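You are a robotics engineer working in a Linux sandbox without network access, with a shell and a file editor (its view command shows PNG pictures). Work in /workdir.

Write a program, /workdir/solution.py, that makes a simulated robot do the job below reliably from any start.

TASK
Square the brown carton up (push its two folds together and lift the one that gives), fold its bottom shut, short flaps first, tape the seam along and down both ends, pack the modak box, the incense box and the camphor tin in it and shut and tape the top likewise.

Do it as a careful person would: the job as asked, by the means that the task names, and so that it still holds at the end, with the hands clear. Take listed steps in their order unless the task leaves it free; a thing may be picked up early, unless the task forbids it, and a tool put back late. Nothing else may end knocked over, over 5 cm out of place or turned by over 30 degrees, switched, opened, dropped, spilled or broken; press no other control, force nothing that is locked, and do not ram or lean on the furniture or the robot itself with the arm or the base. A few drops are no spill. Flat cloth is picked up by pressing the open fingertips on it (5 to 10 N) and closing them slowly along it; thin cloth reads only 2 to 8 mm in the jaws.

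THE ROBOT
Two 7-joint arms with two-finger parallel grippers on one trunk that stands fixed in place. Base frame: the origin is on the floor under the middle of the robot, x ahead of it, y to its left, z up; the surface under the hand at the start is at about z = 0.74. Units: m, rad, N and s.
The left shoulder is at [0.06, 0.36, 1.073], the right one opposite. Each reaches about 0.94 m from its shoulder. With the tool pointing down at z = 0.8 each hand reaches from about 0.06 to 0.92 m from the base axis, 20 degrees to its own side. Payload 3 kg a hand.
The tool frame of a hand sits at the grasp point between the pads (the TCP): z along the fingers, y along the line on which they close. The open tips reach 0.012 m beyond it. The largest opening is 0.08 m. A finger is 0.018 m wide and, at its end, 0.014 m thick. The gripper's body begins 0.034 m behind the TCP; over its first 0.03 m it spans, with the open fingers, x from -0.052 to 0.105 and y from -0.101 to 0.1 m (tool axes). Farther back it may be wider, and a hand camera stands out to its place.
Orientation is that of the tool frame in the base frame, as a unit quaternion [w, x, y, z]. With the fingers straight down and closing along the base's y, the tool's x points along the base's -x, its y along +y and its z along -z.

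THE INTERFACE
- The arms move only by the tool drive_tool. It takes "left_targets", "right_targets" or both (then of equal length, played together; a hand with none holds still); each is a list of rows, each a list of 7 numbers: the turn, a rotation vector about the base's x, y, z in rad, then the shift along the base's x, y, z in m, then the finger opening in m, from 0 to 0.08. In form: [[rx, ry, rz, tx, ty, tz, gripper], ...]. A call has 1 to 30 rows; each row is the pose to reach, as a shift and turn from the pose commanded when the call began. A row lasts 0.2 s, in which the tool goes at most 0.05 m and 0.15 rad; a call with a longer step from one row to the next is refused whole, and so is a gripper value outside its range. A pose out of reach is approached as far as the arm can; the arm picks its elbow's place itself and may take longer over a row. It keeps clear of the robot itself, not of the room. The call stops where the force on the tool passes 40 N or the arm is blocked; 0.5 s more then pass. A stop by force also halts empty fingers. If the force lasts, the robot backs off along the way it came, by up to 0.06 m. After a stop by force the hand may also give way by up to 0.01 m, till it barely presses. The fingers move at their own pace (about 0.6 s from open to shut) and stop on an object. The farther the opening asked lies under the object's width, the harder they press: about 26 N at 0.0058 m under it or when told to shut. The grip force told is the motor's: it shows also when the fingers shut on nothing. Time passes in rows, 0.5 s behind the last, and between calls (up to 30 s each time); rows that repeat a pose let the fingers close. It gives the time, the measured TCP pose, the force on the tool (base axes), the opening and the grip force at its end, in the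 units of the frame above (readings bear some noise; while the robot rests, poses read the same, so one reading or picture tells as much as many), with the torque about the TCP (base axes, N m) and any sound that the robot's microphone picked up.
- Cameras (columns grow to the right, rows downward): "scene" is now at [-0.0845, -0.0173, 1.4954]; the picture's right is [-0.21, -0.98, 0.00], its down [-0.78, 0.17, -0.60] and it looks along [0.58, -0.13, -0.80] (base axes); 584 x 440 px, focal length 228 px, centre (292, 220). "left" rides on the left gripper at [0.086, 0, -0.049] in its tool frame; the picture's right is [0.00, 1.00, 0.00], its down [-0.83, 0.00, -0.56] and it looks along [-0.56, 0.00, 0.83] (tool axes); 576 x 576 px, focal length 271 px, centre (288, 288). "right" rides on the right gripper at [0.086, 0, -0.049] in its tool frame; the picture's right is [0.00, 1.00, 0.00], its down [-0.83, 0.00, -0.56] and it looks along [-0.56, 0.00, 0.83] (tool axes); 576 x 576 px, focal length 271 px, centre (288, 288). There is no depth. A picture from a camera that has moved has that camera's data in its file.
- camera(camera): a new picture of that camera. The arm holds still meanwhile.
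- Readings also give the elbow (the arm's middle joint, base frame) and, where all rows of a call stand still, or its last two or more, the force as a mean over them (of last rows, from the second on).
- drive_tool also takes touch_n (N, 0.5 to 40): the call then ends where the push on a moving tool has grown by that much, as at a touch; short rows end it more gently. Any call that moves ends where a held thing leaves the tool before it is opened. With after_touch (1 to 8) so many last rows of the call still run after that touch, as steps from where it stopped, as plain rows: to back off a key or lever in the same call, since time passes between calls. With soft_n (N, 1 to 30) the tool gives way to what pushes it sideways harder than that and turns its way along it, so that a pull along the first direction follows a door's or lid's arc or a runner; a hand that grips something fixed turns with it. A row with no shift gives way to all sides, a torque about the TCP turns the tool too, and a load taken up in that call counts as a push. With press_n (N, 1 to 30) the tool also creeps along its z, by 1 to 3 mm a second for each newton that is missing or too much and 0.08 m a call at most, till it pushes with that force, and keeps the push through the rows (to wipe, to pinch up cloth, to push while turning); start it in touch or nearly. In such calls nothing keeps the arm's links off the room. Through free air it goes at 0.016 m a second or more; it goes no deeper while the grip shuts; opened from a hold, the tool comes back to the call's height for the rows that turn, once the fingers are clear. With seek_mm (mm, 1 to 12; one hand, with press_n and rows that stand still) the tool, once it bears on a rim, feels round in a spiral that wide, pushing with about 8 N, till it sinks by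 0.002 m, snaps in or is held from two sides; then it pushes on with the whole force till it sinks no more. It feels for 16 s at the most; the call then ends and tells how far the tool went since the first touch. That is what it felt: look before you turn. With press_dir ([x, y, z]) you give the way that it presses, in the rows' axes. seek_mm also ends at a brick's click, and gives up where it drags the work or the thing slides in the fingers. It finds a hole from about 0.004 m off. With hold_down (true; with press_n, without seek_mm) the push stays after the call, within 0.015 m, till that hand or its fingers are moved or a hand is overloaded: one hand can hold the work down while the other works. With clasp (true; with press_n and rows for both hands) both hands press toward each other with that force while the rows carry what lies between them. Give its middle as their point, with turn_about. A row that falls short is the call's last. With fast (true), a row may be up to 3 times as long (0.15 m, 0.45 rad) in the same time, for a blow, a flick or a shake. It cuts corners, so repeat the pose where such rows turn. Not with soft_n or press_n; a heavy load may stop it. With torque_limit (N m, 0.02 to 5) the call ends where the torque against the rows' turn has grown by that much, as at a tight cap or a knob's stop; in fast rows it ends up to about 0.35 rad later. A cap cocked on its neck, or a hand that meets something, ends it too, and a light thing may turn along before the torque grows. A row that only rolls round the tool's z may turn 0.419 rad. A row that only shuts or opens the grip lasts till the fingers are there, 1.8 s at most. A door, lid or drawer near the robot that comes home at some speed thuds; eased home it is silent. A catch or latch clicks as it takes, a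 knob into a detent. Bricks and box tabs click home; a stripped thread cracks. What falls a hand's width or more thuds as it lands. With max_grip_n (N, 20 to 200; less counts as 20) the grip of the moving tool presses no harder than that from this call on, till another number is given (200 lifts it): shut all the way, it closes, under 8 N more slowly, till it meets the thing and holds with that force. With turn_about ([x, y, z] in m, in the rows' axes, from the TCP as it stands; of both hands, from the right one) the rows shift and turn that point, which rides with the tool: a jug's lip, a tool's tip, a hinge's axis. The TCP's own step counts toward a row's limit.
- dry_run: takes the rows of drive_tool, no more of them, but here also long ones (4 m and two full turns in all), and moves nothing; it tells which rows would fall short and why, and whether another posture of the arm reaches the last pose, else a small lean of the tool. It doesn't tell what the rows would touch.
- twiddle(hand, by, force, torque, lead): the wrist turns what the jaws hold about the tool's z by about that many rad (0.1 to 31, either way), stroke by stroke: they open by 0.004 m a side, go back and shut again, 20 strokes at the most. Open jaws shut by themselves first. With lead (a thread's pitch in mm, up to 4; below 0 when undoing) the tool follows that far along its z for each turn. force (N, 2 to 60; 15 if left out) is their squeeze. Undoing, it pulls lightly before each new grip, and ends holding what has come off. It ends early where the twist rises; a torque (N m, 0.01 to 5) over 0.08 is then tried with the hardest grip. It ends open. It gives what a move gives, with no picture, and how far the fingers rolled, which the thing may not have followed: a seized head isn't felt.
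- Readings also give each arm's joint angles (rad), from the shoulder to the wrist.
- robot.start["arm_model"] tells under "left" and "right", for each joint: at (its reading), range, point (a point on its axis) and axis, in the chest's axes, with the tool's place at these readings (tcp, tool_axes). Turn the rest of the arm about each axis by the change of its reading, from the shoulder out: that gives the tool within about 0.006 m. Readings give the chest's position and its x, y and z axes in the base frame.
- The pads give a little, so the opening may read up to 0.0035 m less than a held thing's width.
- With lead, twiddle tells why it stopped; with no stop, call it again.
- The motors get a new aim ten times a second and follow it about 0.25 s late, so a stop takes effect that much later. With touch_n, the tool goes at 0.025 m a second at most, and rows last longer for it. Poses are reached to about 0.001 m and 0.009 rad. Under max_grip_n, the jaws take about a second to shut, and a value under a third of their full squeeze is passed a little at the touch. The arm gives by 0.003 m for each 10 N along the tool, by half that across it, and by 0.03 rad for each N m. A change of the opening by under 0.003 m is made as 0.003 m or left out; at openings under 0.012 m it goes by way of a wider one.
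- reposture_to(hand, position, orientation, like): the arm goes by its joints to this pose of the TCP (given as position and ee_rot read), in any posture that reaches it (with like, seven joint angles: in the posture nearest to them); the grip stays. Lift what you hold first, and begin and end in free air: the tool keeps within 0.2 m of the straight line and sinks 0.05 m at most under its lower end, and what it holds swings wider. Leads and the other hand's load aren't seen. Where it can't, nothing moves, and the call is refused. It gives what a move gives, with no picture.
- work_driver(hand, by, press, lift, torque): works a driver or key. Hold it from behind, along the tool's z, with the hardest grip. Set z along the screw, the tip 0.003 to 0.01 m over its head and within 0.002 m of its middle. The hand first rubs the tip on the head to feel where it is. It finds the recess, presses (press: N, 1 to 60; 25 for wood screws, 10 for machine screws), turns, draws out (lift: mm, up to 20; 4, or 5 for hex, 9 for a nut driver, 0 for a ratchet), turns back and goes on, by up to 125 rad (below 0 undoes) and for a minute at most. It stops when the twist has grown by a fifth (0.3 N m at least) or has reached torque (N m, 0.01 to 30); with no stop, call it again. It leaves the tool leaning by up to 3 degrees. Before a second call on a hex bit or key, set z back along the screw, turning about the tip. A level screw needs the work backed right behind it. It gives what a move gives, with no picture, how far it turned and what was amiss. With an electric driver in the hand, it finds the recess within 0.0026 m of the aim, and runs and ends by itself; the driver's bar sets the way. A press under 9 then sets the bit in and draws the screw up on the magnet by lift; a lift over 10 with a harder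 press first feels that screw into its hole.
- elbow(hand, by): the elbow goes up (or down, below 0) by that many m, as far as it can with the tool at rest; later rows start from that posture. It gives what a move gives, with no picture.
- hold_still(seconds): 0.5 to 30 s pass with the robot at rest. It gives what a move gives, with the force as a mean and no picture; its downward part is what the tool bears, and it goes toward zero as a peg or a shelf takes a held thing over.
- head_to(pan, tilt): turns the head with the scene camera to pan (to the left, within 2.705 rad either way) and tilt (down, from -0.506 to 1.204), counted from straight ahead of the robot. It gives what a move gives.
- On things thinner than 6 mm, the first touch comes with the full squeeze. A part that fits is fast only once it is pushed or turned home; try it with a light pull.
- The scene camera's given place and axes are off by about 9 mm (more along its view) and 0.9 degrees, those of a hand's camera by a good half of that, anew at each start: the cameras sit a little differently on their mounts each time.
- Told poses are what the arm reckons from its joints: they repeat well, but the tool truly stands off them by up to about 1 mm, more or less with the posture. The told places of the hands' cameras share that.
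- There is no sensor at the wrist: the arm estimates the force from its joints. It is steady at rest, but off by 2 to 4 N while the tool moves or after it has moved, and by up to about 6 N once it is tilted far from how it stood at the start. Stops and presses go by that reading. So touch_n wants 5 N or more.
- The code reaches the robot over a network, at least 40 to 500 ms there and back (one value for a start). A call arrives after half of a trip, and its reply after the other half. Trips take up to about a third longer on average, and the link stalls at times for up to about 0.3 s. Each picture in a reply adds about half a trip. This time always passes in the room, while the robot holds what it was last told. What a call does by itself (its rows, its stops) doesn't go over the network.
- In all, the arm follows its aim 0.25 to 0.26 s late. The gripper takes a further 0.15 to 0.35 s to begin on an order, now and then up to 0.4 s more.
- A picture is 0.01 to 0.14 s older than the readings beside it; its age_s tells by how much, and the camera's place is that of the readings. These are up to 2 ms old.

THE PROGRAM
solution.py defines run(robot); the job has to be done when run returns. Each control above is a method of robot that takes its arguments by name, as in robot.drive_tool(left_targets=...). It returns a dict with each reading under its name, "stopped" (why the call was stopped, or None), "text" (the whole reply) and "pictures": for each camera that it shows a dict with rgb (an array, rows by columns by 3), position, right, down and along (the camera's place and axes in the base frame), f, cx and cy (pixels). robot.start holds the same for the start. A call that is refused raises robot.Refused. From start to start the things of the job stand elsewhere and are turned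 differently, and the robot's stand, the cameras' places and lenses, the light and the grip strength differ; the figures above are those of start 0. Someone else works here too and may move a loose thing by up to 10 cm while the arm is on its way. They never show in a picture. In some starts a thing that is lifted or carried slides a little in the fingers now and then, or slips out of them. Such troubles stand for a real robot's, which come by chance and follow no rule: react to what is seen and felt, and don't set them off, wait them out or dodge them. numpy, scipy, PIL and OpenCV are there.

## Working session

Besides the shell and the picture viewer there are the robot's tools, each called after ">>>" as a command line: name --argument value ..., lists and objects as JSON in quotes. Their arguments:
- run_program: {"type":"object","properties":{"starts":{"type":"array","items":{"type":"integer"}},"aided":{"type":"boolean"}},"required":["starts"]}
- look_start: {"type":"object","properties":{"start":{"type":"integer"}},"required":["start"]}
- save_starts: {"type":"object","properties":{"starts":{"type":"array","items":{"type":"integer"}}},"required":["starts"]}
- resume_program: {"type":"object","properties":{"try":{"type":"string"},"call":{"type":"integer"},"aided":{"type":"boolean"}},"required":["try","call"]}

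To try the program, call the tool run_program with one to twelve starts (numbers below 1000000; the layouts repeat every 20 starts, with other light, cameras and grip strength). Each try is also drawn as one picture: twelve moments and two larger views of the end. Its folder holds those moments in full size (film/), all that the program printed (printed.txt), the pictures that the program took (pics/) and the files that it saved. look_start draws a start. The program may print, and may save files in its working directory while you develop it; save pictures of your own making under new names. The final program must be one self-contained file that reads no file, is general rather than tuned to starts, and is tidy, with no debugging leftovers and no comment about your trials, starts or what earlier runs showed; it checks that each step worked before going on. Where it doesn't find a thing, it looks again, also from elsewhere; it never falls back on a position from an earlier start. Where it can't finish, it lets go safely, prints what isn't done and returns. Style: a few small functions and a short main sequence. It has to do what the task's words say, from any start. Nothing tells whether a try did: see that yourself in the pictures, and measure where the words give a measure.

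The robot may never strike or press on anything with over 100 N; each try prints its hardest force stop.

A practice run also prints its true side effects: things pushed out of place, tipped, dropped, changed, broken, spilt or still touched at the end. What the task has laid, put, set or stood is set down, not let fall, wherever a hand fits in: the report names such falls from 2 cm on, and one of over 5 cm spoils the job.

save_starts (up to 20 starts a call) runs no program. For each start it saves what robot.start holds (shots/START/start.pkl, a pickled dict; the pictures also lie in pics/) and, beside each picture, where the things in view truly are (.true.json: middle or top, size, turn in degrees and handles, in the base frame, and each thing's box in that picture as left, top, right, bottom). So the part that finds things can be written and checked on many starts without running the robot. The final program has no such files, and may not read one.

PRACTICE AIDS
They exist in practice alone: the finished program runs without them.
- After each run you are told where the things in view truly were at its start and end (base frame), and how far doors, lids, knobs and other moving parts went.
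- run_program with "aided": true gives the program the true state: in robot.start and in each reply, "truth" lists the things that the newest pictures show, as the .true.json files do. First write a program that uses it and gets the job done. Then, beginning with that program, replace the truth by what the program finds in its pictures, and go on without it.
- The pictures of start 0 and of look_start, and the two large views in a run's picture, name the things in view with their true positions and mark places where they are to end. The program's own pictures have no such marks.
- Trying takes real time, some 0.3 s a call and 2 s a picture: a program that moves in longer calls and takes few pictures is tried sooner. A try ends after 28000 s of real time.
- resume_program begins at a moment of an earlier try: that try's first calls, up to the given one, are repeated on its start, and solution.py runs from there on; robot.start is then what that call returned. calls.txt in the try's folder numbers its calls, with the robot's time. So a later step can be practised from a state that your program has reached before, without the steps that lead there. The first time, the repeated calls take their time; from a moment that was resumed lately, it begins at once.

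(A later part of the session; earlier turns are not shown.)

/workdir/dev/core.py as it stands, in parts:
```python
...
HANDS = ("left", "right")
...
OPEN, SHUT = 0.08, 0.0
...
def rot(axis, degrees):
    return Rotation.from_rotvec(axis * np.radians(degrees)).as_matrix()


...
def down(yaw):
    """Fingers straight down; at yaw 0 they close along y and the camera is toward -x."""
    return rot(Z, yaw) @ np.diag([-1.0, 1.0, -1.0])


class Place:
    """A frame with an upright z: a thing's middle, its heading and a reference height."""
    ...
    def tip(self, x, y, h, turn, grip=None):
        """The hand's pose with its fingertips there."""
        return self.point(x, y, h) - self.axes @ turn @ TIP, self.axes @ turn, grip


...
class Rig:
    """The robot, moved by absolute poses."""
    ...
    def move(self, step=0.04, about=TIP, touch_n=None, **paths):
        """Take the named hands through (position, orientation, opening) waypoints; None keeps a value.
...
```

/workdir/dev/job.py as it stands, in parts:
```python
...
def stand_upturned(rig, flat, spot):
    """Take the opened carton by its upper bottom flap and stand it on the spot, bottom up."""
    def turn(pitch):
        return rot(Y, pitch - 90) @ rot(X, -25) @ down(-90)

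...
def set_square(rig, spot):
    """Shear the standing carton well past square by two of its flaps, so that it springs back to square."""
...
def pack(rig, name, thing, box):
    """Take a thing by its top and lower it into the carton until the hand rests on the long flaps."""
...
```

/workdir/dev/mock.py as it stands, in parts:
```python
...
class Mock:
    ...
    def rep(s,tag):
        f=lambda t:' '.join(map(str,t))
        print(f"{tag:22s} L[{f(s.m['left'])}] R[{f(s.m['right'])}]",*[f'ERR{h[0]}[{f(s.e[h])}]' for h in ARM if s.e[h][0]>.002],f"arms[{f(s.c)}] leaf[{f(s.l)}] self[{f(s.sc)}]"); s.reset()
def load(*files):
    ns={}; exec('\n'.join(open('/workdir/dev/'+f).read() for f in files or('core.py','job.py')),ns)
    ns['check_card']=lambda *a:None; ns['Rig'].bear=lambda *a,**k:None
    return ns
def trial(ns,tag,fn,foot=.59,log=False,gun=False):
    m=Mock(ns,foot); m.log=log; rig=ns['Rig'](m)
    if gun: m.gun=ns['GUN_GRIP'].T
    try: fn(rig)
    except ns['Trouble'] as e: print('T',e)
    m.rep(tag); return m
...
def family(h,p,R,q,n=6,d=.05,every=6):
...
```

```bash
cd /workdir/dev; sed -i 's/return rot(Y, pitch - 90) @ rot(X, -25) @ down(-90)/return rot(Y, pitch - 90) @ rot(X, -LEAN) @ down(-90)/' job.py
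cat > m4.py <<'E'
from mock import *
ns=load(); globals().update({k:v for k,v in ns.items() if k[0]!='_'})
fam=family('left',*REST['left'])
for lean in(0,8,15):
 for k in(0,3):
  ns['LEAN']=lean
  REST['left']=(*REST['left'][:2],fam[k]); print('== lean',lean,'posture',k)
  for x,y in((.45,-.12),(.45,-.28),(.51,-.12)):
    sp=Place(x,y); fl=Place(x+.01,y)
    m=trial(ns,'stand',lambda r:(stand_upturned(r,fl,sp),r.robot.rep('s'),set_square(r,sp)))
E
python3 m4.py | cut -c1-150 | sed 's/   */ /; s/leaf\[[^]]*\]//'; grep -h " l p=" ../runs/0{08,09,10,11,12}*/printed.txt | cut -c1-200
```

```text
== lean 0 posture 0
s L[0.43 j4 1] R[9] arms[0.067 l7b sh 1]  self[0.122 up fb l 1]
stand L[0.4 j6 8] R[0.13 j4 11] arms[0.041 con hand 9]  self[0.124 sh l6 r 11]
s L[0.5 j4 1] R[9] arms[-0.081 l7b sh 1]  self[0.16 up fb l 1]
stand L[0.42 j6 11] R[0.16 j4 11] arms[0.041 con hand 9]  self[0.12 sh l6 r 11]
s L[0.49 j4 1] R[9] arms[0.085 l7b sh 1]  self[0.129 up fb l 1]
stand L[0.48 j6 8] R[0.32 j4 11] arms[0.041 con hand 9]  self[0.156 up fb r 8]
== lean 0 posture 3
s L[0.46 j4 1] R[9] arms[0.067 l7b sh 1]  self[0.12 up fb l 1]
stand L[0.49 j6 8] R[0.13 j4 11] arms[0.041 con hand 9]  self[0.124 sh l6 r 11]
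s L[0.52 j4 1] R[9] arms[-0.081 l7b sh 1]  self[0.146 up fb l 1]
stand L[0.45 j6 11] R[0.16 j4 11] arms[0.041 con hand 9]  self[0.12 sh l6 r 11]
s L[0.5 j4 1] R[9] arms[0.085 l7b sh 1]  self[0.129 up fb l 1]
stand L[0.56 j6 8] R[0.32 j4 11] arms[0.041 con hand 9]  self[0.156 up fb r 8]
== lean 8 posture 0
s L[0.38 j6 1] R[9] arms[0.109 l7b sh 1]  self[0.111 up fb l 1]
stand L[0.48 j6 8] R[0.13 j4 11] arms[0.041 con hand 9]  self[0.124 sh l6 r 11]
s L[0.5 j4 1] R[9] arms[-0.045 l7b sh 1]  self[0.159 up fb l 1]
stand L[0.42 j6 11] R[0.16 j4 11] arms[0.041 con hand 9]  self[0.12 sh l6 r 11]
s L[0.38 j6 1] R[9] arms[0.125 l7b sh 1]  self[0.12 up fb l 1]
stand L[0.49 j6 8] R[0.32 j4 11] arms[0.041 con hand 9]  self[0.156 up fb r 8]
== lean 8 posture 3
s L[0.41 j4 1] R[9] arms[0.109 l7b sh 1]  self[0.109 up fb l 1]
stand L[0.49 j6 8] R[0.13 j4 11] arms[0.041 con hand 9]  self[0.124 sh l6 r 11]
s L[0.51 j4 1] R[9] arms[-0.045 l7b sh 1]  self[0.145 up fb l 1]
stand L[0.44 j6 11] R[0.16 j4 11] arms[0.041 con hand 9]  self[0.12 sh l6 r 11]
s L[0.38 j6 5] R[9] arms[0.125 l7b sh 1]  self[0.12 up fb l 1]
stand L[0.55 j6 8] R[0.32 j4 11] arms[0.041 con hand 9]  self[0.156 up fb r 8]
== lean 15 posture 0
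s L[-0.34 j6 2] R[9] arms[0.145 l7b sh 1]  self[0.097 sh fb l 1]
stand L[0.34 j3 8] R[0.13 j4 11] arms[0.041 con hand 9]  self[0.124 sh l6 r 11]
s L[0.48 j4 1] R[9] arms[-0.009 l7b sh 1]  self[0.154 up fb l 1]
stand L[0.42 j6 11] R[0.16 j4 11] arms[0.041 con hand 9]  self[0.12 sh l6 r 11]
s L[0.18 j6 1] R[9] arms[0.161 l7b sh 1]  self[0.116 up fb l 1]
stand L[0.53 j6 8] R[0.32 j4 11] arms[0.041 con hand 9]  self[0.156 up fb r 8]
== lean 15 posture 3
s L[0.25 j6 5] R[9] arms[0.145 l7b sh 1]  self[0.102 up fb l 1]
stand L[0.47 j6 8] R[0.13 j4 11] arms[0.041 con hand 9]  self[0.124 sh l6 r 11]
s L[0.44 j6 5] R[9] arms[-0.009 l7b sh 1]  self[0.144 up fb l 1]
stand L[0.43 j6 11] R[0.16 j4 11] arms[0.041 con hand 9]  self[0.12 sh l6 r 11]
s L[0.21 j6 5] R[9] arms[0.161 l7b sh 1]  self[0.115 up fb l 1]
stand L[0.53 j6 8] R[0.32 j4 11] arms[0.041 con hand 9]  self[0.156 up fb r 8]
    l p=[ 0.3193 -0.1962  0.9891] err=[  9.7  73.8 103.7] rerr=15.0 F=[-2.2 -0.7 -0.1] T=[0.02, -0.19, 0.24] w=0.0801 g=0.1 q=[ 0.48  0.4   0.92  2.05 -1.38  1.19  0.59]
    l p=[ 0.3189 -0.1963  0.988 ] err=[-45.1  73.7 128. ] rerr=0.1 F=[-1.1 -0.9  0.5] T=[0.05, -0.04, 0.18] w=0.0801 g=0.1 q=[ 0.48  0.4   0.92  2.05 -1.38  1.19  0.59]
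    l p=[ 0.319  -0.1963  0.9881] err=[-181.     3.7  -31.9] rerr=49.9 F=[-0.9 -1.   0.4] T=[0.07, -0.04, 0.19] w=0.0 g=29.1 q=[ 0.48  0.4   0.92  2.05 -1.38  1.19  0.59]
```

```bash
cd /workdir/dev; cat > m5.py <<'E'
from mock import *
import itertools
ns=load(); globals().update({k:v for k,v in ns.items() if k[0]!='_'})
def spread(rig,top,sl,a,b,c,dl):
    def pose(hand,reach,h,out=0):
        s=1 if hand=='left' else -1; side=sl*s
        R=rot(X,-s*c)@(rot(Y,b)@down(180) if side>0 else rot(Y,-a)@down(0))
        return top.tip(side*reach,s*(dl+out),h,R,OPEN)
    rig.move(**{h:pose(h,.08,.16,.08) for h in HANDS})
    rig.move(**{h:[pose(h,.05,.11),pose(h,.055,.055),pose(h,.1,.03),pose(h,.112,0)] for h in HANDS})
res=[]
for sl,a,b,c in itertools.product((-1,1),(0,10,20),(0,10),(0,12)):
    o=[]
    for x,y,yaw,foot in((.45,-.15,8,.59),(.46,-.28,8,.61),(.51,-.15,8,.75)):
        m=Mock(ns,foot); spread(Rig(m),Place(x,y,yaw,.839),sl,a,b,c,.033); o.append(m)
    print(sl,a,b,c,'L',min(m.m['left'] for m in o)[:2],'R',min(m.m['right'] for m in o)[:2],'e',max(m.e[h][0] for m in o for h in HANDS),min(m.c for m in o),min(m.l for m in o)[:2])
E
python3 m5.py
```

```text
-1 0 0 0 L (0.51, 'j4') R (0.35, 'j7') e 0.0 (-0.097, 'l7b', 'l6', 2) (0.033, 'r.cam')
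-1 0 0 12 L (0.28, 'j6') R (0.0, 'j7') e 0.007 (-0.03, 'l7b', 'l6', 2) (0.03, 'r.cam')
-1 0 10 0 L (0.51, 'j4') R (0.35, 'j7') e 0.0 (-0.085, 'l7b', 'fb', 2) (0.013, 'r.cam')
-1 0 10 12 L (0.28, 'j6') R (0.09, 'j7') e 0.0 (-0.015, 'l7b', 'fb', 2) (0.011, 'r.cam')
-1 10 0 0 L (0.36, 'j7') R (0.35, 'j7') e 0.0 (-0.081, 'l7b', 'fb', 2) (0.033, 'r.cam')
-1 10 0 12 L (0.26, 'j7') R (0.0, 'j7') e 0.007 (-0.012, 'l7b', 'fb', 2) (0.03, 'r.cam')
-1 10 10 0 L (0.36, 'j7') R (0.35, 'j7') e 0.0 (-0.053, 'l7b', 'fb', 2) (0.013, 'r.cam')
-1 10 10 12 L (0.26, 'j7') R (0.09, 'j7') e 0.0 (0.008, 'l7b', 'fb', 2) (0.011, 'r.cam')
-1 20 0 0 L (0.05, 'j7') R (0.35, 'j7') e 0.0 (-0.047, 'l7b', 'fb', 2) (0.033, 'r.cam')
-1 20 0 12 L (0.0, 'j7') R (0.0, 'j7') e 0.05 (0.015, 'l7b', 'fb', 2) (0.03, 'r.cam')
-1 20 10 0 L (0.05, 'j7') R (0.35, 'j7') e 0.0 (-0.015, 'l7b', 'fb', 2) (0.013, 'r.cam')
-1 20 10 12 L (0.0, 'j7') R (0.09, 'j7') e 0.05 (0.038, 'l7b', 'fb', 2) (0.011, 'r.cam')
1 0 0 0 L (0.53, 'j4') R (0.0, 'j4') e 0.008 (-0.022, 'fb', 'l6', 2) (0.04, 'l.cam')
1 0 0 12 L (0.52, 'j4') R (0.03, 'j4') e 0.0 (0.004, 'fb', 'l6', 2) (0.041, 'l.cam')
1 0 10 0 L (0.53, 'j4') R (0.0, 'j4') e 0.008 (-0.024, 'fb', 'l7b', 2) (0.02, 'l.cam')
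1 0 10 12 L (0.52, 'j4') R (0.03, 'j4') e 0.0 (0.015, 'fb', 'fb', 2) (0.021, 'l.cam')
1 10 0 0 L (0.53, 'j4') R (0.0, 'j4') e 0.076 (-0.012, 'l6', 'l7b', 2) (0.04, 'l.cam')
1 10 0 12 L (0.52, 'j4') R (0.0, 'j4') e 0.027 (0.012, 'fb', 'fb', 2) (0.041, 'l.cam')
1 10 10 0 L (0.53, 'j4') R (0.0, 'j4') e 0.076 (-0.005, 'fb', 'l7b', 2) (0.02, 'l.cam')
1 10 10 12 L (0.52, 'j4') R (0.0, 'j4') e 0.027 (0.03, 'fb', 'fb', 2) (0.021, 'l.cam')
1 20 0 0 L (0.53, 'j4') R (-0.3, 'j6') e 0.122 (0.003, 'fb', 'l7b', 2) (0.04, 'l.cam')
1 20 0 12 L (0.52, 'j4') R (-0.05, 'j6') e 0.04 (0.013, 'fb', 'fb', 2) (0.041, 'l.cam')
1 20 10 0 L (0.53, 'j4') R (-0.3, 'j6') e 0.122 (0.023, 'fb', 'l7b', 2) (0.02, 'l.cam')
1 20 10 12 L (0.52, 'j4') R (-0.05, 'j6') e 0.04 (0.035, 'fb', 'fb', 2) (0.021, 'l.cam')
```

```bash
cd /workdir/dev; cat > m5.py <<'E'
from mock import *
import itertools
ns=load(); globals().update({k:v for k,v in ns.items() if k[0]!='_'})
def spread(rig,top,sl,c,dl):
    def pose(hand,reach,h,out=0):
        s=1 if hand=='left' else -1; side=sl*s
        R=rot(X,-s*c)@down(-90*s)
        return top.tip(side*reach,s*(dl+out),h,R,OPEN)
    rig.move(**{h:pose(h,.05,.16,.05) for h in HANDS})
    rig.move(**{h:[pose(h,.05,.11),pose(h,.055,.055),pose(h,.1,.03),pose(h,.112,0)] for h in HANDS})
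for sl,c,dl in itertools.product((-1,1),(14,20,25),(.035,.042)):
    o=[]
    for x,y,yaw,foot in((.45,-.15,8,.59),(.46,-.28,8,.61),(.51,-.15,8,.75)):
        m=Mock(ns,foot); spread(Rig(m),Place(x,y,yaw,.839),sl,c,dl); o.append(m)
    print(sl,c,dl,'L',min(m.m['left'] for m in o)[:2],'R',min(m.m['right'] for m in o)[:2],'e',max(m.e[h][0] for m in o for h in HANDS),min(m.c for m in o),min(m.l for m in o)[:2])
print('tin')
for x,y in((.45,-.12),(.45,-.15),(.45,-.28),(.51,-.15)):
  for yaw in(0,8,14):
    def f(r): r.width=lambda h:.049; pack(r,'camphor tin',Place(x+.05,y+.3,-180),Place(x,y,yaw))
    m=Mock(ns); f(Rig(m)); print(x,y,yaw,m.m['left'],m.e['left'],end=' | ')
  print()
E
python3 m5.py
```

```text
-1 14 0.035 L (0.23, 'j6') R (0.47, 'j4') e 0.0 (-0.013, 'l7b', 'l6', 2) (0.03, 'r.hand')
-1 14 0.042 L (0.22, 'j6') R (0.47, 'j4') e 0.0 (-0.0, 'l7b', 'l6', 2) (0.029, 'r.hand')
-1 20 0.035 L (0.1, 'j6') R (0.47, 'j4') e 0.0 (0.031, 'l7b', 'l6', 2) (0.028, 'r.hand')
-1 20 0.042 L (0.1, 'j6') R (0.48, 'j4') e 0.0 (0.043, 'l7b', 'l6', 2) (0.027, 'r.hand')
-1 25 0.035 L (0.03, 'j6') R (0.48, 'j4') e 0.0 (0.053, 'con', 'hand', 2) (0.026, 'r.hand')
-1 25 0.042 L (0.03, 'j6') R (0.48, 'j4') e 0.0 (0.066, 'con', 'hand', 2) (0.025, 'r.hand')
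1 14 0.035 L (0.5, 'j6') R (0.02, 'j4') e 0.0 (0.013, 'fb', 'l6', 2) (0.042, 'l.hand')
1 14 0.042 L (0.49, 'j6') R (0.03, 'j4') e 0.0 (0.021, 'fb', 'fb', 2) (0.043, 'l.hand')
1 20 0.035 L (0.41, 'j6') R (0.05, 'j4') e 0.0 (0.021, 'fb', 'fb', 2) (0.041, 'l.hand')
1 20 0.042 L (0.41, 'j6') R (0.06, 'j4') e 0.0 (0.031, 'fb', 'fb', 2) (0.042, 'l.hand')
1 25 0.035 L (0.37, 'j6') R (0.08, 'j4') e 0.0 (0.033, 'fb', 'fb', 2) (0.041, 'l.hand')
1 25 0.042 L (0.37, 'j6') R (0.09, 'j4') e 0.0 (0.044, 'fb', 'fb', 2) (0.041, 'l.hand')
tin
0.45 -0.12 0 (0.0, 'j7', 5) (0.057, 5) | 0.45 -0.12 8 (0.0, 'j7', 5) (0.026, 5) | 0.45 -0.12 14 (0.0, 'j7', 5) (0.001, 6) | 
0.45 -0.15 0 (0.0, 'j7', 5) (0.041, 5) | 0.45 -0.15 8 (0.0, 'j7', 5) (0.015, 5) | 0.45 -0.15 14 (0.05, 'j7', 5) (0.0, 8) | 
0.45 -0.28 0 (0.0, 'j7', 5) (0.0, 8) | 0.45 -0.28 8 (0.14, 'j7', 5) (0.0, 8) | 0.45 -0.28 14 (0.25, 'j7', 5) (0.0, 8) | 
0.51 -0.15 0 (0.0, 'j7', 5) (0.03, 5) | 0.51 -0.15 8 (0.0, 'j7', 5) (0.019, 5) | 0.51 -0.15 14 (0.01, 'j7', 5) (0.0, 8) | 
```

```bash
cd /workdir/dev; ls -la; cat core.py
```

```text
total 220
drwxr-xr-x 2 agent agent  4096 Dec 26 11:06 .
drwxr-xr-x 8 agent agent  4096 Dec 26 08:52 ..
-rwxr-xr-x 1 agent agent    93 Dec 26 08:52 build.sh
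-rw-r--r-- 1 agent agent  2163 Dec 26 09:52 caps.py
-rw-r--r-- 1 agent agent  7133 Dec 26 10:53 core.py
-rw-r--r-- 1 agent agent  2603 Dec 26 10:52 dbg.py
-rw-r--r-- 1 agent agent   761 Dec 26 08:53 e1.py
-rw-r--r-- 1 agent agent  1180 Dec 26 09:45 e10.py
-rw-r--r-- 1 agent agent  2052 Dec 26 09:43 e11.py
-rw-r--r-- 1 agent agent  1197 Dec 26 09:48 e12.py
-rw-r--r-- 1 agent agent  1601 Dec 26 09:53 e13.py
-rw-r--r-- 1 agent agent  1695 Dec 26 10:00 e14.py
-rw-r--r-- 1 agent agent  1513 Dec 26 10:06 e15.py
-rw-r--r-- 1 agent agent  1349 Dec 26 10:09 e16.py
-rw-r--r-- 1 agent agent  1539 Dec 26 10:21 e17.py
-rw-r--r-- 1 agent agent  1014 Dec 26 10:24 e18.py
-rw-r--r-- 1 agent agent   991 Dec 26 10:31 e19.py
-rw-r--r-- 1 agent agent  1634 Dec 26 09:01 e2.py
-rw-r--r-- 1 agent agent  1361 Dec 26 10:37 e20.py
-rw-r--r-- 1 agent agent  1136 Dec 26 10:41 e21.py
-rw-r--r-- 1 agent agent  1344 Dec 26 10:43 e22.py
-rw-r--r-- 1 agent agent   439 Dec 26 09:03 e3.py
-rw-r--r-- 1 agent agent  1370 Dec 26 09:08 e4.py
-rw-r--r-- 1 agent agent   965 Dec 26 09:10 e5.py
-rw-r--r-- 1 agent agent   832 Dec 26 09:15 e6.py
-rw-r--r-- 1 agent agent  1239 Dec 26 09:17 e7.py
-rw-r--r-- 1 agent agent  1117 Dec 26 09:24 e8.py
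-rw-r--r-- 1 agent agent  1773 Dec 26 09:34 e9.py
-rw-r--r-- 1 agent agent   799 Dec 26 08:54 geo.py
-rw-r--r-- 1 agent agent 15600 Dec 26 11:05 job.py
-rw-r--r-- 1 agent agent   961 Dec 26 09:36 k2.py
-rw-r--r-- 1 agent agent  2111 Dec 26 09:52 k3.py
-rw-r--r-- 1 agent agent  1489 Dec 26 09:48 k4.py
-rw-r--r-- 1 agent agent  1004 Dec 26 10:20 k5.py
-rw-r--r-- 1 agent agent   292 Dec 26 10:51 k6.py
-rw-r--r-- 1 agent agent  2578 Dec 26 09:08 kin.py
-rw-r--r-- 1 agent agent  1066 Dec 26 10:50 lay2.py
-rw-r--r-- 1 agent agent  1204 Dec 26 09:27 layouts.py
-rw-r--r-- 1 agent agent  5606 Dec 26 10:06 lib.py
-rw-r--r-- 1 agent agent   416 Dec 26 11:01 m1.py
-rw-r--r-- 1 agent agent  1586 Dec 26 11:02 m2.py
-rw-r--r-- 1 agent agent   696 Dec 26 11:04 m3.py
-rw-r--r-- 1 agent agent   432 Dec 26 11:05 m4.py
-rw-r--r-- 1 agent agent  1149 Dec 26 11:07 m5.py
-rw-r--r-- 1 agent agent  4543 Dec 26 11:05 mock.py
-rw-r--r-- 1 agent agent   580 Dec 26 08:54 mont.py
-rw-r--r-- 1 agent agent   602 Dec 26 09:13 sc.py
-rw-r--r-- 1 agent agent    95 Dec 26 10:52 tail.py
-rw-r--r-- 1 agent agent  2206 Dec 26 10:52 teyes.py
"""Erect a flat carton, tape its bottom, pack three goods in it and tape its top."""
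import cv2
import numpy as np
from scipy.optimize import least_squares
from scipy.spatial.transform import Rotation

X, Y, Z = np.eye(3)
HANDS = ("left", "right")
TABLE = 0.74
TIP = np.array([0, 0, 0.0107])      # the fingertips' end in the tool frame
OPEN, SHUT = 0.08, 0.0
CLEAR = 0.29                        # fingertips this far over the table pass over everything

# The carton: half lengths of its walls, and heights over the table.
LONG, SHORT, SKIN, FLAP = 0.1015, 0.072, 0.0018, 0.07
FLAT_TOP, UPTURNED_TOP, UPRIGHT_TOP = 0.013, 0.167, 0.1025
TAPING_YAW = -33                    # the heading at which the right arm can run the whole seam


class Trouble(Exception):
    """A step did not work out."""


def vec(*values):
    return np.array(values, float)


def sin(degrees):
    return np.sin(np.radians(degrees))


def cos(degrees):
    return np.cos(np.radians(degrees))


def rot(axis, degrees):
    return Rotation.from_rotvec(axis * np.radians(degrees)).as_matrix()


def rotvec(matrix):
    return Rotation.from_matrix(matrix).as_rotvec()


def down(yaw):
    """Fingers straight down; at yaw 0 they close along y and the camera is toward -x."""
    return rot(Z, yaw) @ np.diag([-1.0, 1.0, -1.0])


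class Place:
    """A frame with an upright z: a thing's middle, its heading and a reference height."""

    def __init__(self, x, y, yaw=0.0, z=TABLE):
        self.x, self.y, self.yaw, self.z = x, y, yaw, z
        self.origin, self.axes = vec(x, y, z), rot(Z, yaw)

    def raised(self, height):
        return Place(self.x, self.y, self.yaw, self.z + height)

    def toward(self, other, share):
        mix = (1 - share) * vec(self.x, self.y, self.yaw) + share * vec(other.x, other.y, other.yaw)
        return Place(*mix, self.z)

    def gap(self, other):
        return np.hypot(self.x - other.x, self.y - other.y)

    def point(self, x, y, h):
        return self.origin + self.axes @ vec(x, y, h)

    def tool(self, x, y, h, turn, grip=None):
        """The hand's pose with its grasp point there."""
        return self.point(x, y, h), self.axes @ turn, grip

    def tip(self, x, y, h, turn, grip=None):
        """The hand's pose with its fingertips there."""
        return self.point(x, y, h) - self.axes @ turn @ TIP, self.axes @ turn, grip


REST = {"left": (vec(0.42, 0.20, 1.08), down(-60), [0.5, -0.48, -0.07, 2.53, -0.03, 1.09, -0.6]),
        "right": (vec(0.42, -0.52, 1.08), down(60), [-0.1, -0.5, -0.25, 2.52, -0.15, 1.1, -1.3])}


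class Rig:
    """The robot, moved by absolute poses."""

    def __init__(self, robot):
        self.robot, self.now = robot, robot.start
        self.aim = {hand: [*self.pose(hand), min(OPEN, max(SHUT, self.width(hand)))] for hand in HANDS}
        self.heard = set()

    def pose(self, hand):
        w, x, y, z = self.now[hand + "_ee_rot"]
        return vec(*self.now[hand + "_position"]), Rotation.from_quat([x, y, z, w]).as_matrix()

    def force(self, hand):
        return vec(*self.now[hand + "_contact_force"])

    def width(self, hand):
        return self.now[hand + "_gripper_width"]

    def rows(self, paths, step, about):
        """Cut the hands' waypoints into rows that are played together."""
        rows, last = {hand: [] for hand in paths}, {hand: self.aim[hand] for hand in paths}
        for i in range(max(map(len, paths.values()))):
            goal = {hand: [old if new is None else new for old, new in zip(last[hand], path[min(i, len(path) - 1)])]
                    for hand, path in paths.items()}
            turn = {hand: rotvec(goal[hand][1] @ last[hand][1].T) for hand in paths}
            count = max(max(np.linalg.norm(goal[hand][0] - last[hand][0]) / step,
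                            np.linalg.norm(turn[hand]) / 0.12, 1) for hand in paths)
            for share in np.linspace(0, 1, int(np.ceil(count)) + 1)[1:]:
                for hand in paths:
                    (p0, r0, _), (p1, r1, grip) = last[hand], goal[hand]
                    r = Rotation.from_rotvec(share * turn[hand]).as_matrix() @ r0
                    rows[hand].append([(1 - share) * (p0 + r0 @ about) + share * (p1 + r1 @ about) - r @ about, r, grip])
            last = goal
        return rows

    def move(self, step=0.04, about=TIP, touch_n=None, **paths):
        """Take the named hands through (position, orientation, opening) waypoints; None keeps a value.

        The point `about` of the tool goes in straight lines. Tells whether a touch ended the move.
        """
        rows = self.rows({hand: path if isinstance(path, list) else [path] for hand, path in paths.items()}, step, about)
        for first in range(0, len(next(iter(rows.values()))), 30):
            batch = {hand: rows[hand][first:first + 30] for hand in rows}
            order = {hand + "_targets": [[*rotvec(r @ self.aim[hand][1].T).tolist(), *(p - self.aim[hand][0]).tolist(), float(grip)]
                                         for p, r, grip in batch[hand]] for hand in rows}
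            self.now = self.robot.drive_tool(**order, **({"touch_n": touch_n} if touch_n else {}))
            self.heard.update(line for line in self.now["text"].split("\n") if line.startswith("heard"))
            self.aim.update({hand: batch[hand][-1] for hand in rows})
            stop = self.now["stopped"] or ("out of reach" in self.now["text"] and "a pose is out of reach")
            if stop:
                self.aim.update({hand: [*self.pose(hand), self.aim[hand][2]] for hand in rows})
                if touch_n and "touch" in stop:
                    return True
                raise Trouble(stop)
        return False

    def grip(self, **openings):
        self.move(**{hand: (None, None, opening) for hand, opening in openings.items()})

    def lift(self, step=0.04, **shifts):
        self.move(step, **{hand: (self.aim[hand][0] + shift, None, None) for hand, shift in shifts.items()})

    def rest(self, *hands):
        """Rise, then go to the waiting places in the arms' usual postures."""
        hands = hands or HANDS
        self.lift(**{hand: Z * max(0, TABLE + CLEAR + 0.02 - self.aim[hand][0][2]) for hand in hands})
        for hand in hands:
            position, turn, joints = REST[hand]
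            x, y, z, w = Rotation.from_matrix(turn).as_quat().tolist()
            self.now = self.robot.reposture_to(hand=hand, position=position.tolist(), orientation=[w, x, y, z], like=joints)
            if self.now["stopped"]:
                self.aim[hand][:2] = self.pose(hand)
                raise Trouble(self.now["stopped"])
            self.aim[hand][:2] = position, turn

    def bear(self, **newtons):
        """Trim the named hands' heights until they press down with about those forces."""
        for _ in range(6):
            excess = {hand: self.force(hand)[2] - push for hand, push in newtons.items()}
            if max(map(abs, excess.values())) < 3:
                return
            self.lift(**{hand: Z * np.clip(e * 0.0003, -0.004, 0.004) for hand, e in excess.items()})
        raise Trouble("the hand finds nothing to press on")
```

```bash
cd /workdir/dev; cat job.py
```

```text
def slide(rig, start, goal, top):
    """Press both open hands on the carton's top and slide it over the table."""
    span = 0.10 if top == FLAT_TOP else 0.075

    def both(place, h, wide=0.0):
        return {"left": place.tip(0, span + wide, h, rot(X, -10) @ down(-90), OPEN),
                "right": place.tip(0, -span - wide, h, rot(X, 10) @ down(90), OPEN)}

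    rig.move(**both(start, CLEAR, 0.03))
    rig.move(**both(start, top + 0.06))
    rig.move(0.01, **both(start, top))
    rig.bear(left=10, right=10)
    sunk = {hand: rig.aim[hand][0] - both(start, top)[hand][0] for hand in HANDS}
    way = [both(start.toward(goal, share), top) for share in np.linspace(0, 1, 7)[1:]]
    rig.move(0.008, **{hand: [(w[hand][0] + sunk[hand], w[hand][1], None) for w in way] for hand in HANDS})
    rig.move(0.015, **both(goal, top + 0.06))
    rig.move(**both(goal, CLEAR, 0.03))


def square_up(rig, flat):
    """Push the two folds together and lift the right one until the walls stand square."""
    def poses(angle, squeeze):
        wall = vec(0, -cos(angle), sin(angle))
        heel = vec(0, 0.03 + 0.14 * cos(angle), 0.004)
        fold = heel - 0.2 * Y + 0.14 * wall
        right = fold + vec(0, squeeze - 0.009 - 0.0035 * sin(angle), 0.005 - 0.012 * np.clip((angle - 30) / 50, 0, 1))
        lean = rot(X, -np.clip(0.7 * (angle - 35), 0, 40)) @ down(-90)
        left = (heel + wall * 0.032 * np.clip((angle - 35) / 55, 0, 1) / sin(angle)
                + vec(0, sin(angle), cos(angle)) * 0.0035 * min(1, angle / 35)
                - vec(0, squeeze, 0.002) - lean @ vec(-0.009, 0, 0.012))
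        return flat.tool(*left, lean, 0.05), flat.tool(*right, down(-90), 0.05)

    def play(path, step=0.006):
        left, right = zip(*(poses(*point) for point in path))
        rig.move(step, left=list(left), right=list(right))

    for h, step in ((CLEAR, 0.04), (0.07, 0.04), (0.014, 0.015)):
        rig.move(step, left=flat.tool(0, 0.191, h, down(-90), 0.05), right=flat.tool(0, -0.191, h, down(-90), 0.05))
    squeeze = 0.005
    for _ in range(4):
        play([(2, squeeze)])
        push = (rig.force("left") - rig.force("right")) @ flat.axes[:, 1] / 2
        if push > 23:
            break
        squeeze += min(0.005, (27 - push) * 0.0004)
    else:
        raise Trouble("the carton's folds do not bear on the fingers")
    play([(angle, squeeze * np.clip(1.5 - angle / 20, 0.09, 1)) for angle in (3, 4, 5, 6, 8, *range(10, 87, 4))])
    play([(angle, 0) for angle in range(80, 39, -8)] + [(38, -0.012)])
    rig.lift(left=0.2 * Z + 0.02 * Y, right=0.15 * Z)


def stand_upturned(rig, flat, spot):
    """Take the opened carton by its upper bottom flap and stand it on the spot, bottom up."""
    def turn(pitch):
        return rot(Y, pitch - 90) @ rot(X, -LEAN) @ down(-90)

    def at_flap(back, h):
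        return flat.tool(*(vec(-0.049, 0.005, 0.098 + h) - rot(Y, 30) @ X * 0.058 - turn(30)[:, 2] * back), turn(30), OPEN)

    rig.move(left=[flat.tool(-0.1, 0.1, 0.3, turn(60), OPEN), at_flap(0.06, 0.044), at_flap(0.05, -0.006)])
    rig.move(0.015, left=at_flap(0, -0.006))
    rig.move(left=[(None, None, 0.04), (*at_flap(0, 0)[:2], 0.02), (None, None, SHUT)])
    rig.grip(left=SHUT)
    check_card(rig, "left")
    rig.move(0.02, left=[at_flap(0, 0.04)[:2] + (None,), flat.tool(-0.06, 0.02, 0.23, turn(55)), spot.tool(0.05, 0.022, 0.28, turn(90))])
    rig.move(0.008, left=spot.tool(0.05, 0.022, 0.229, turn(90)))
    check_card(rig, "left")
    rig.grip(left=0.04)


def check_card(rig, *hands):
    for hand in hands:
        if not 0.0015 < rig.width(hand) < 0.009:
            raise Trouble(f"the {hand} hand has no flap between its fingers")


def set_square(rig, spot):
    """Shear the standing carton well past square by two of its flaps, so that it springs back to square."""
    def pinch(side, angle, h=0.228, grip=None):
        turn = rot(X, -30 * side) @ down(-90 * side)
        return spot.tool(side * SHORT * sin(angle), side * (0.081 - SHORT * cos(angle)), h, turn, grip)

    def shear(angles):
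        rig.move(0.006, left=[pinch(1, a, 0.232) for a in angles], right=[pinch(-1, a, 0.232) for a in angles])

    rig.move(left=pinch(1, 43), right=[pinch(-1, 120, 0.32, 0.05), pinch(-1, 43, 0.27)])
    rig.move(0.01, right=pinch(-1, 43))
    rig.grip(left=SHUT, right=SHUT)
    check_card(rig, *HANDS)
    shear(np.linspace(50, 140, 12))
    shear(np.linspace(130, 94, 6))
    rig.grip(left=0.04, right=0.04)
    rig.lift(left=vec(0, 0.03, 0.08), right=vec(0, -0.03, 0.08))


def fold_short_flaps(rig, top, limits):
    """Fold both short flaps in at once, each to its angle, so that the pushes cancel."""
    def pose(side, reach, h):
        return top.tool(-0.02, side * reach, h - 0.004, rot(X, -42 * side) @ down(0), SHUT)

    def arc(side, last):
        angles = np.minimum(np.arange(0, 121, 15), last)
        return [pose(side, 0.1 - r * sin(a) + 0.014 * cos(a), r * cos(a) + 0.014 * sin(a))
                for a, r in zip(angles, np.interp(angles, (30, 120), (0.045, 0.03)))]

    rig.move(left=[pose(1, 0.14, 0.14), pose(1, 0.128, 0.05)], right=[pose(-1, 0.14, 0.14), pose(-1, 0.128, 0.05)])
    rig.move(0.01, left=arc(1, limits[0]), right=arc(-1, limits[1]))
    rig.move(0.015, left=pose(1, 0.12, 0.07), right=pose(-1, 0.12, 0.07))
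    rig.move(left=pose(1, 0.18, 0.15), right=pose(-1, 0.14, 0.15))


def fold_long_flaps(rig, top):
    """With the short flaps held down, fold the near long flap over them; hold that, and fold the far one."""
    holding, pushing = rot(Y, -5) @ down(180), rot(X, -55) @ down(-90)
    astride = rot(X, 15) @ down(90)

    def near(angle, r):
        return top.tip(-SHORT + r * sin(angle) - 0.016 * cos(angle), 0.085, r * cos(angle) + 0.01 * sin(angle), pushing)

    def far(angle, r):
        return top.tip(SHORT - 0.04 - r * sin(angle) + 0.002 * cos(angle), -0.04, r * cos(angle) + 0.003 * sin(angle), astride)

    rig.move(left=top.tip(-0.155, 0.1, 0.12, pushing, SHUT),
             right=[top.tip(0.03, -0.08, 0.14, down(90), OPEN), top.tip(0.03, -0.007, 0.11, holding)])
    rig.move(0.015, left=top.tip(-0.155, 0.085, 0.03, pushing), right=top.tip(0.03, -0.007, -0.014, holding))
    rig.move(0.01, left=[near(-55, 0.06), near(-30, 0.055), near(0, 0.055), near(15, 0.052), near(35, 0.048)])
    rig.move(0.01, right=top.tip(0.035, -0.007, -0.001, holding))
    rig.move(0.01, left=[near(45, 0.045), near(60, 0.04)])
    rig.move(right=[top.tip(0.035, -0.02, 0.03, holding), top.tip(0.035, -0.05, 0.09, holding), top.tip(0.05, -0.1, 0.12, holding)])
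    rig.move(0.01, left=[near(75, 0.037), near(88, 0.035), near(98, 0.035)])
    rig.move(right=[top.tip(0.1, -0.08, 0.12, astride), top.tip(0.105, -0.04, 0.1, astride), top.tip(0.105, -0.04, 0.03, astride)])
    rig.move(0.01, right=[far(a, r) for a, r in ((-55, 0.06), (-30, 0.055), (0, 0.055), (15, 0.051), (30, 0.046),
                                                   (45, 0.04), (60, 0.036), (75, 0.033), (92, 0.032))])
    rig.move(0.02, left=top.tip(-0.05, 0.1, 0.06, pushing), right=top.tip(0, -0.04, 0.07, astride))
    rig.move(left=top.tip(-0.08, 0.16, 0.15, pushing), right=top.tip(0, -0.12, 0.15, astride))


GUN_GRIP = rot(Y, -20) @ down(0)            # the hand in the gun's frame, whose x runs along the handle
ROLLER = vec(0.195, -0.034, 0)              # from the grasp point, in the gun's frame


def take_gun(rig, gun):
    rig.move(right=[gun.tool(0, 0, CLEAR, GUN_GRIP, 0.06), gun.tool(0, 0, 0.09, GUN_GRIP)])
    rig.move(0.015, right=gun.tool(0, 0, 0.029, GUN_GRIP))
    rig.grip(right=SHUT)
    rig.move(right=gun.tool(0, 0, 0.33, GUN_GRIP))
    if not 0.017 < rig.width("right") < 0.027:
        raise Trouble("the tape gun is not in the hand")


def lay_gun(rig, gun):
    rig.move(right=[gun.tool(0, 0, 0.36, GUN_GRIP), gun.tool(0, 0, 0.06, GUN_GRIP)])
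    rig.move(0.006, right=gun.tool(0, 0, 0.03, GUN_GRIP))
    rig.grip(right=0.06)
    rig.move(right=gun.tool(0, 0, CLEAR, GUN_GRIP))


def tape_seam(rig, top):
    """Roll tape up the left end, along the seam and down the right end, and cut it there."""
    def gun(s, h, tilt):
        """The roller s along the seam and h over the top, the handle tilted forward."""
        u, v = -Z * cos(tilt) + Y * sin(tilt), Y * cos(tilt) + Z * sin(tilt)
        axes = np.column_stack([u, v, np.cross(u, v)])
        return top.tool(*(vec(0, -s, h) - axes @ ROLLER), axes @ GUN_GRIP)

    def roll(step, *points):
        rig.move(step, GUN_GRIP.T @ ROLLER, right=[gun(*point) for point in points])

    astride, aside = rot(Z, -45) @ rot(Y, -30) @ down(0), rot(Y, -35) @ down(0)
    rig.move(left=top.tip(-0.14, 0.08, 0.17, astride, OPEN))
    roll(0.03, (0.05, 0.1, 0), (-0.14, 0.08, -10), (-0.14, -0.045, -15))
    rig.move(left=[top.tip(-0.05, -0.055, 0.12, astride), top.tip(0, -0.055, 0.06, astride)])
    rig.move(0.01, left=top.tip(0, -0.055, 0.001, astride))
    rig.bear(left=22)
    rig.heard.clear()
    roll(0.005, (-0.118, -0.047, -15), (-0.109, -0.047, -15), (-0.109, 0, -15))
    roll(0.003, (-0.108, 0.008, -15), (-0.1, 0.012, -15), (-0.09, 0.012, -15))
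    roll(0.005, (-0.065, 0.011, -15))
    rig.move(0.005, left=top.tip(0, -0.055, 0.03, astride))
    rig.move(0.01, left=[top.tip(-0.055, -0.02, 0.03, aside), top.tip(-0.055, -0.02, 0.006, aside)])
    rig.bear(left=18)
    roll(0.008, (-0.03, 0.01, -10), (0.03, 0.01, -5), (0.09, 0.01, 0))
    roll(0.012, (0.09, 0.011, 46))
    roll(0.004, *((LONG + SKIN + 0.0115 * sin(a), 0.0115 * cos(a), 46) for a in (0, 30, 60, 90)))
    roll(0.005, (0.112, -0.01, 46), (0.112, -0.048, 46))
    roll(0.005, (0.112, -0.048, 22))
    roll(0.005, (0.125, -0.048, 25), (0.16, -0.04, 25))
    roll(0.03, (0.18, 0.1, 10))
    rig.lift(0.02, left=0.06 * Z)
    rig.lift(left=vec(-0.02, 0.15, 0.08))


def turn_over(rig, box):
    """Clamp the carton by its ends, lift it, roll it half a turn and set it down."""
    def pose(side, roll, slope, h, gap, grip):
        turn = rot(Y, -roll) @ rot(X, -side * (90 - slope)) @ down(90 * side)
        return box.tip(0, side * (LONG + SKIN + gap + 0.0105 * abs(sin(slope))), h, turn, grip)

    def play(step, *stages):
        """Each stage: the roll, the left and right hands' slopes and heights, and their gap to the walls."""
        rig.move(step, left=[pose(1, 0, ls, lh, gap, SHUT) for _, ls, lh, _, _, gap in stages],
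                 right=[pose(-1, roll, rs, rh, gap, 0.06) for roll, _, _, rs, rh, gap in stages])

    rig.move(left=box.tip(0, 0.22, CLEAR, rot(X, -25) @ down(10)), right=box.tip(0, -0.2, CLEAR, rot(X, 25) @ down(-10)))
    play(0.04, (0, 45, 0.24, 45, 0.24, 0.07), (0, 25, 0.102, 12, 0.098, 0.018))
    gap = -0.004
    for _ in range(4):
        play(0.005, (0, 25, 0.102, 12, 0.098, gap))
        push = (rig.force("left") - rig.force("right")) @ box.axes[:, 1] / 2
        if push > 9:
            break
        gap -= (12 - push) * 0.0004
    else:
        raise Trouble("the carton's ends do not bear on the fingers")
    play(0.015, (0, 25, 0.184, 12, 0.18, gap), (0, 25, 0.175, 0, 0.18, gap))
    play(0.015, *((roll, 25, 0.175, 0, 0.18, gap) for roll in np.linspace(7.5, 180, 24)))
    play(0.015, (180, 13, 0.175, 0, 0.18, gap), (180, 13, 0.175, -53, 0.18, gap))
    play(0.012, (180, 13, 0.085, -53, 0.09, gap))
    play(0.004, (180, 13, 0.069, -53, 0.074, gap))
    play(0.015, (180, 13, 0.069, -53, 0.074, 0.003), (180, 20, 0.1, -50, 0.1, 0.015))
    play(0.03, (180, 45, 0.24, -50, 0.24, 0.07))


def spread_long_flaps(rig, top):
    """Bend both long flaps outward, to let the hand into the carton."""
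    def pose(side, reach, h):
        return top.tip(side * reach, 0, h, rot(Y, 5) @ down(180) if side > 0 else rot(Y, -25) @ down(0), SHUT)

    def arc(side):
        return [pose(side, SHORT + r * sin(a) - 0.012 * cos(a), r * cos(a) + 0.003 * sin(a))
                for a, r in ((-8, 0.055), (0, 0.055), (15, 0.055), (30, 0.052), (45, 0.048), (60, 0.044), (75, 0.04), (98, 0.04))]

    rig.move(left=top.tip(-0.1, 0.1, 0.19, rot(Y, -25) @ down(0), SHUT), right=top.tip(0.06, -0.12, 0.19, rot(Y, 5) @ down(180), SHUT))
    rig.move(left=[pose(-1, 0.08, 0.14), pose(-1, 0.05, 0.09)], right=[pose(1, 0.06, 0.14), pose(1, 0.05, 0.09)])
    rig.move(0.01, left=arc(-1), right=arc(1))
    rig.move(0.02, left=pose(-1, 0.1, 0.08), right=pose(1, 0.1, 0.08))
    rig.move(left=top.tip(-0.1, 0.1, 0.19, rot(Y, -25) @ down(0)), right=top.tip(0.06, -0.12, 0.19, rot(Y, 5) @ down(180)))


# Per thing: its size (length, width, height), how deep it is gripped, and where along the carton it goes.
GOODS = {"modak box": ((0.1, 0.055, 0.04), 0.009, -0.04),
         "incense box": ((0.085, 0.045, 0.03), 0.02, -0.04),
         "camphor tin": ((0.049, 0.049, 0.035), 0.008, 0.04)}


def pack(rig, name, thing, box):
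    """Take a thing by its top and lower it into the carton until the hand rests on the long flaps."""
    (_, width, height), depth, along = GOODS[name]
    rig.move(left=[thing.tip(0, 0, 0.25, down(0), width + 0.02), thing.tip(0, 0, height + 0.03, down(0))])
    rig.move(0.012, left=thing.tip(0, 0, height - depth, down(0)))
    rig.grip(left=SHUT)
    rig.move(left=thing.tip(0, 0, 0.25, down(0)))
    turn = down(-90 if along < 0 else -270)
    rig.move(left=[box.tip(0, along, 0.25, turn), box.tip(0, along, 0.12, turn)])
    if abs(rig.width("left") - width) > 0.005:
        raise Trouble(f"the {name} is not in the hand")
    rig.move(0.008, left=box.tip(0, along, 0.049, turn))
    rig.grip(left=width + 0.008)
    rig.move(0.02, left=box.tip(0, along, 0.25, turn))


def bring(rig, eyes, box, goal, top):
    """Slide the carton to the goal and tell where it then is."""
    for _ in range(3):
        slide(rig, box, goal, top)
        rig.rest()
        box = eyes.carton(goal, top)
        if box.gap(goal) < 0.015 and abs(box.yaw - goal.yaw) < 4:
            return box
    raise Trouble("the carton does not slide to its place")


def close_and_tape(rig, eyes, box, top, limits, spot, gun, gun_goal):
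    fold_short_flaps(rig, box.raised(top), limits)
    fold_long_flaps(rig, box.raised(top))
    rig.rest()
    box = bring(rig, eyes, eyes.carton(box, top), spot, top)
    take_gun(rig, eyes.gun(gun))
    tape_seam(rig, box.raised(top))
    lay_gun(rig, gun_goal)
    rig.rest()
    return eyes.carton(box, top)


def run(robot):
    rig = Rig(robot)
    eyes = Eyes(rig)
    rig.rest()
    flat, gun, goods, edge, foot, free = eyes.survey()
    y = max(free[0] - 0.21, (free[0] + free[1]) / 2 - 0.02)
    flat_spot = Place(np.clip(flat.x, max(0.46, edge + 0.13), max(0.46, foot - 0.15)), y)
    spot = Place(np.clip(edge + 0.15, 0.45, 0.52), y)
    taping_spot = Place(max(0.37, edge + 0.14, min(0.43, foot - 0.25)), np.clip(y, -0.22, -0.13), TAPING_YAW)
    parked = Place(gun.x, gun.y - np.clip(free[1] - y + 0.26, 0, 0.045), gun.yaw)

    flat = bring(rig, eyes, flat, flat_spot, FLAT_TOP)
    square_up(rig, flat)
    rig.rest("right")
    stand_upturned(rig, flat, spot)
    set_square(rig, spot)
    rig.rest()
    box = eyes.carton(spot, UPTURNED_TOP + FLAP)
    box = close_and_tape(rig, eyes, box, UPTURNED_TOP, (120, 120), taping_spot, gun, parked)
    box = bring(rig, eyes, box, spot, UPTURNED_TOP)
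    turn_over(rig, box)
    rig.rest()
    box = eyes.carton(box, UPRIGHT_TOP + FLAP)
    spread_long_flaps(rig, box.raised(UPRIGHT_TOP - 0.0035))
    rig.rest()
    for name in GOODS:
        pack(rig, name, eyes.thing(name, goods[name]), box)
        rig.rest("left")
    box = close_and_tape(rig, eyes, eyes.carton(box, UPRIGHT_TOP), UPRIGHT_TOP, (120, 100), taping_spot, parked, gun)
```

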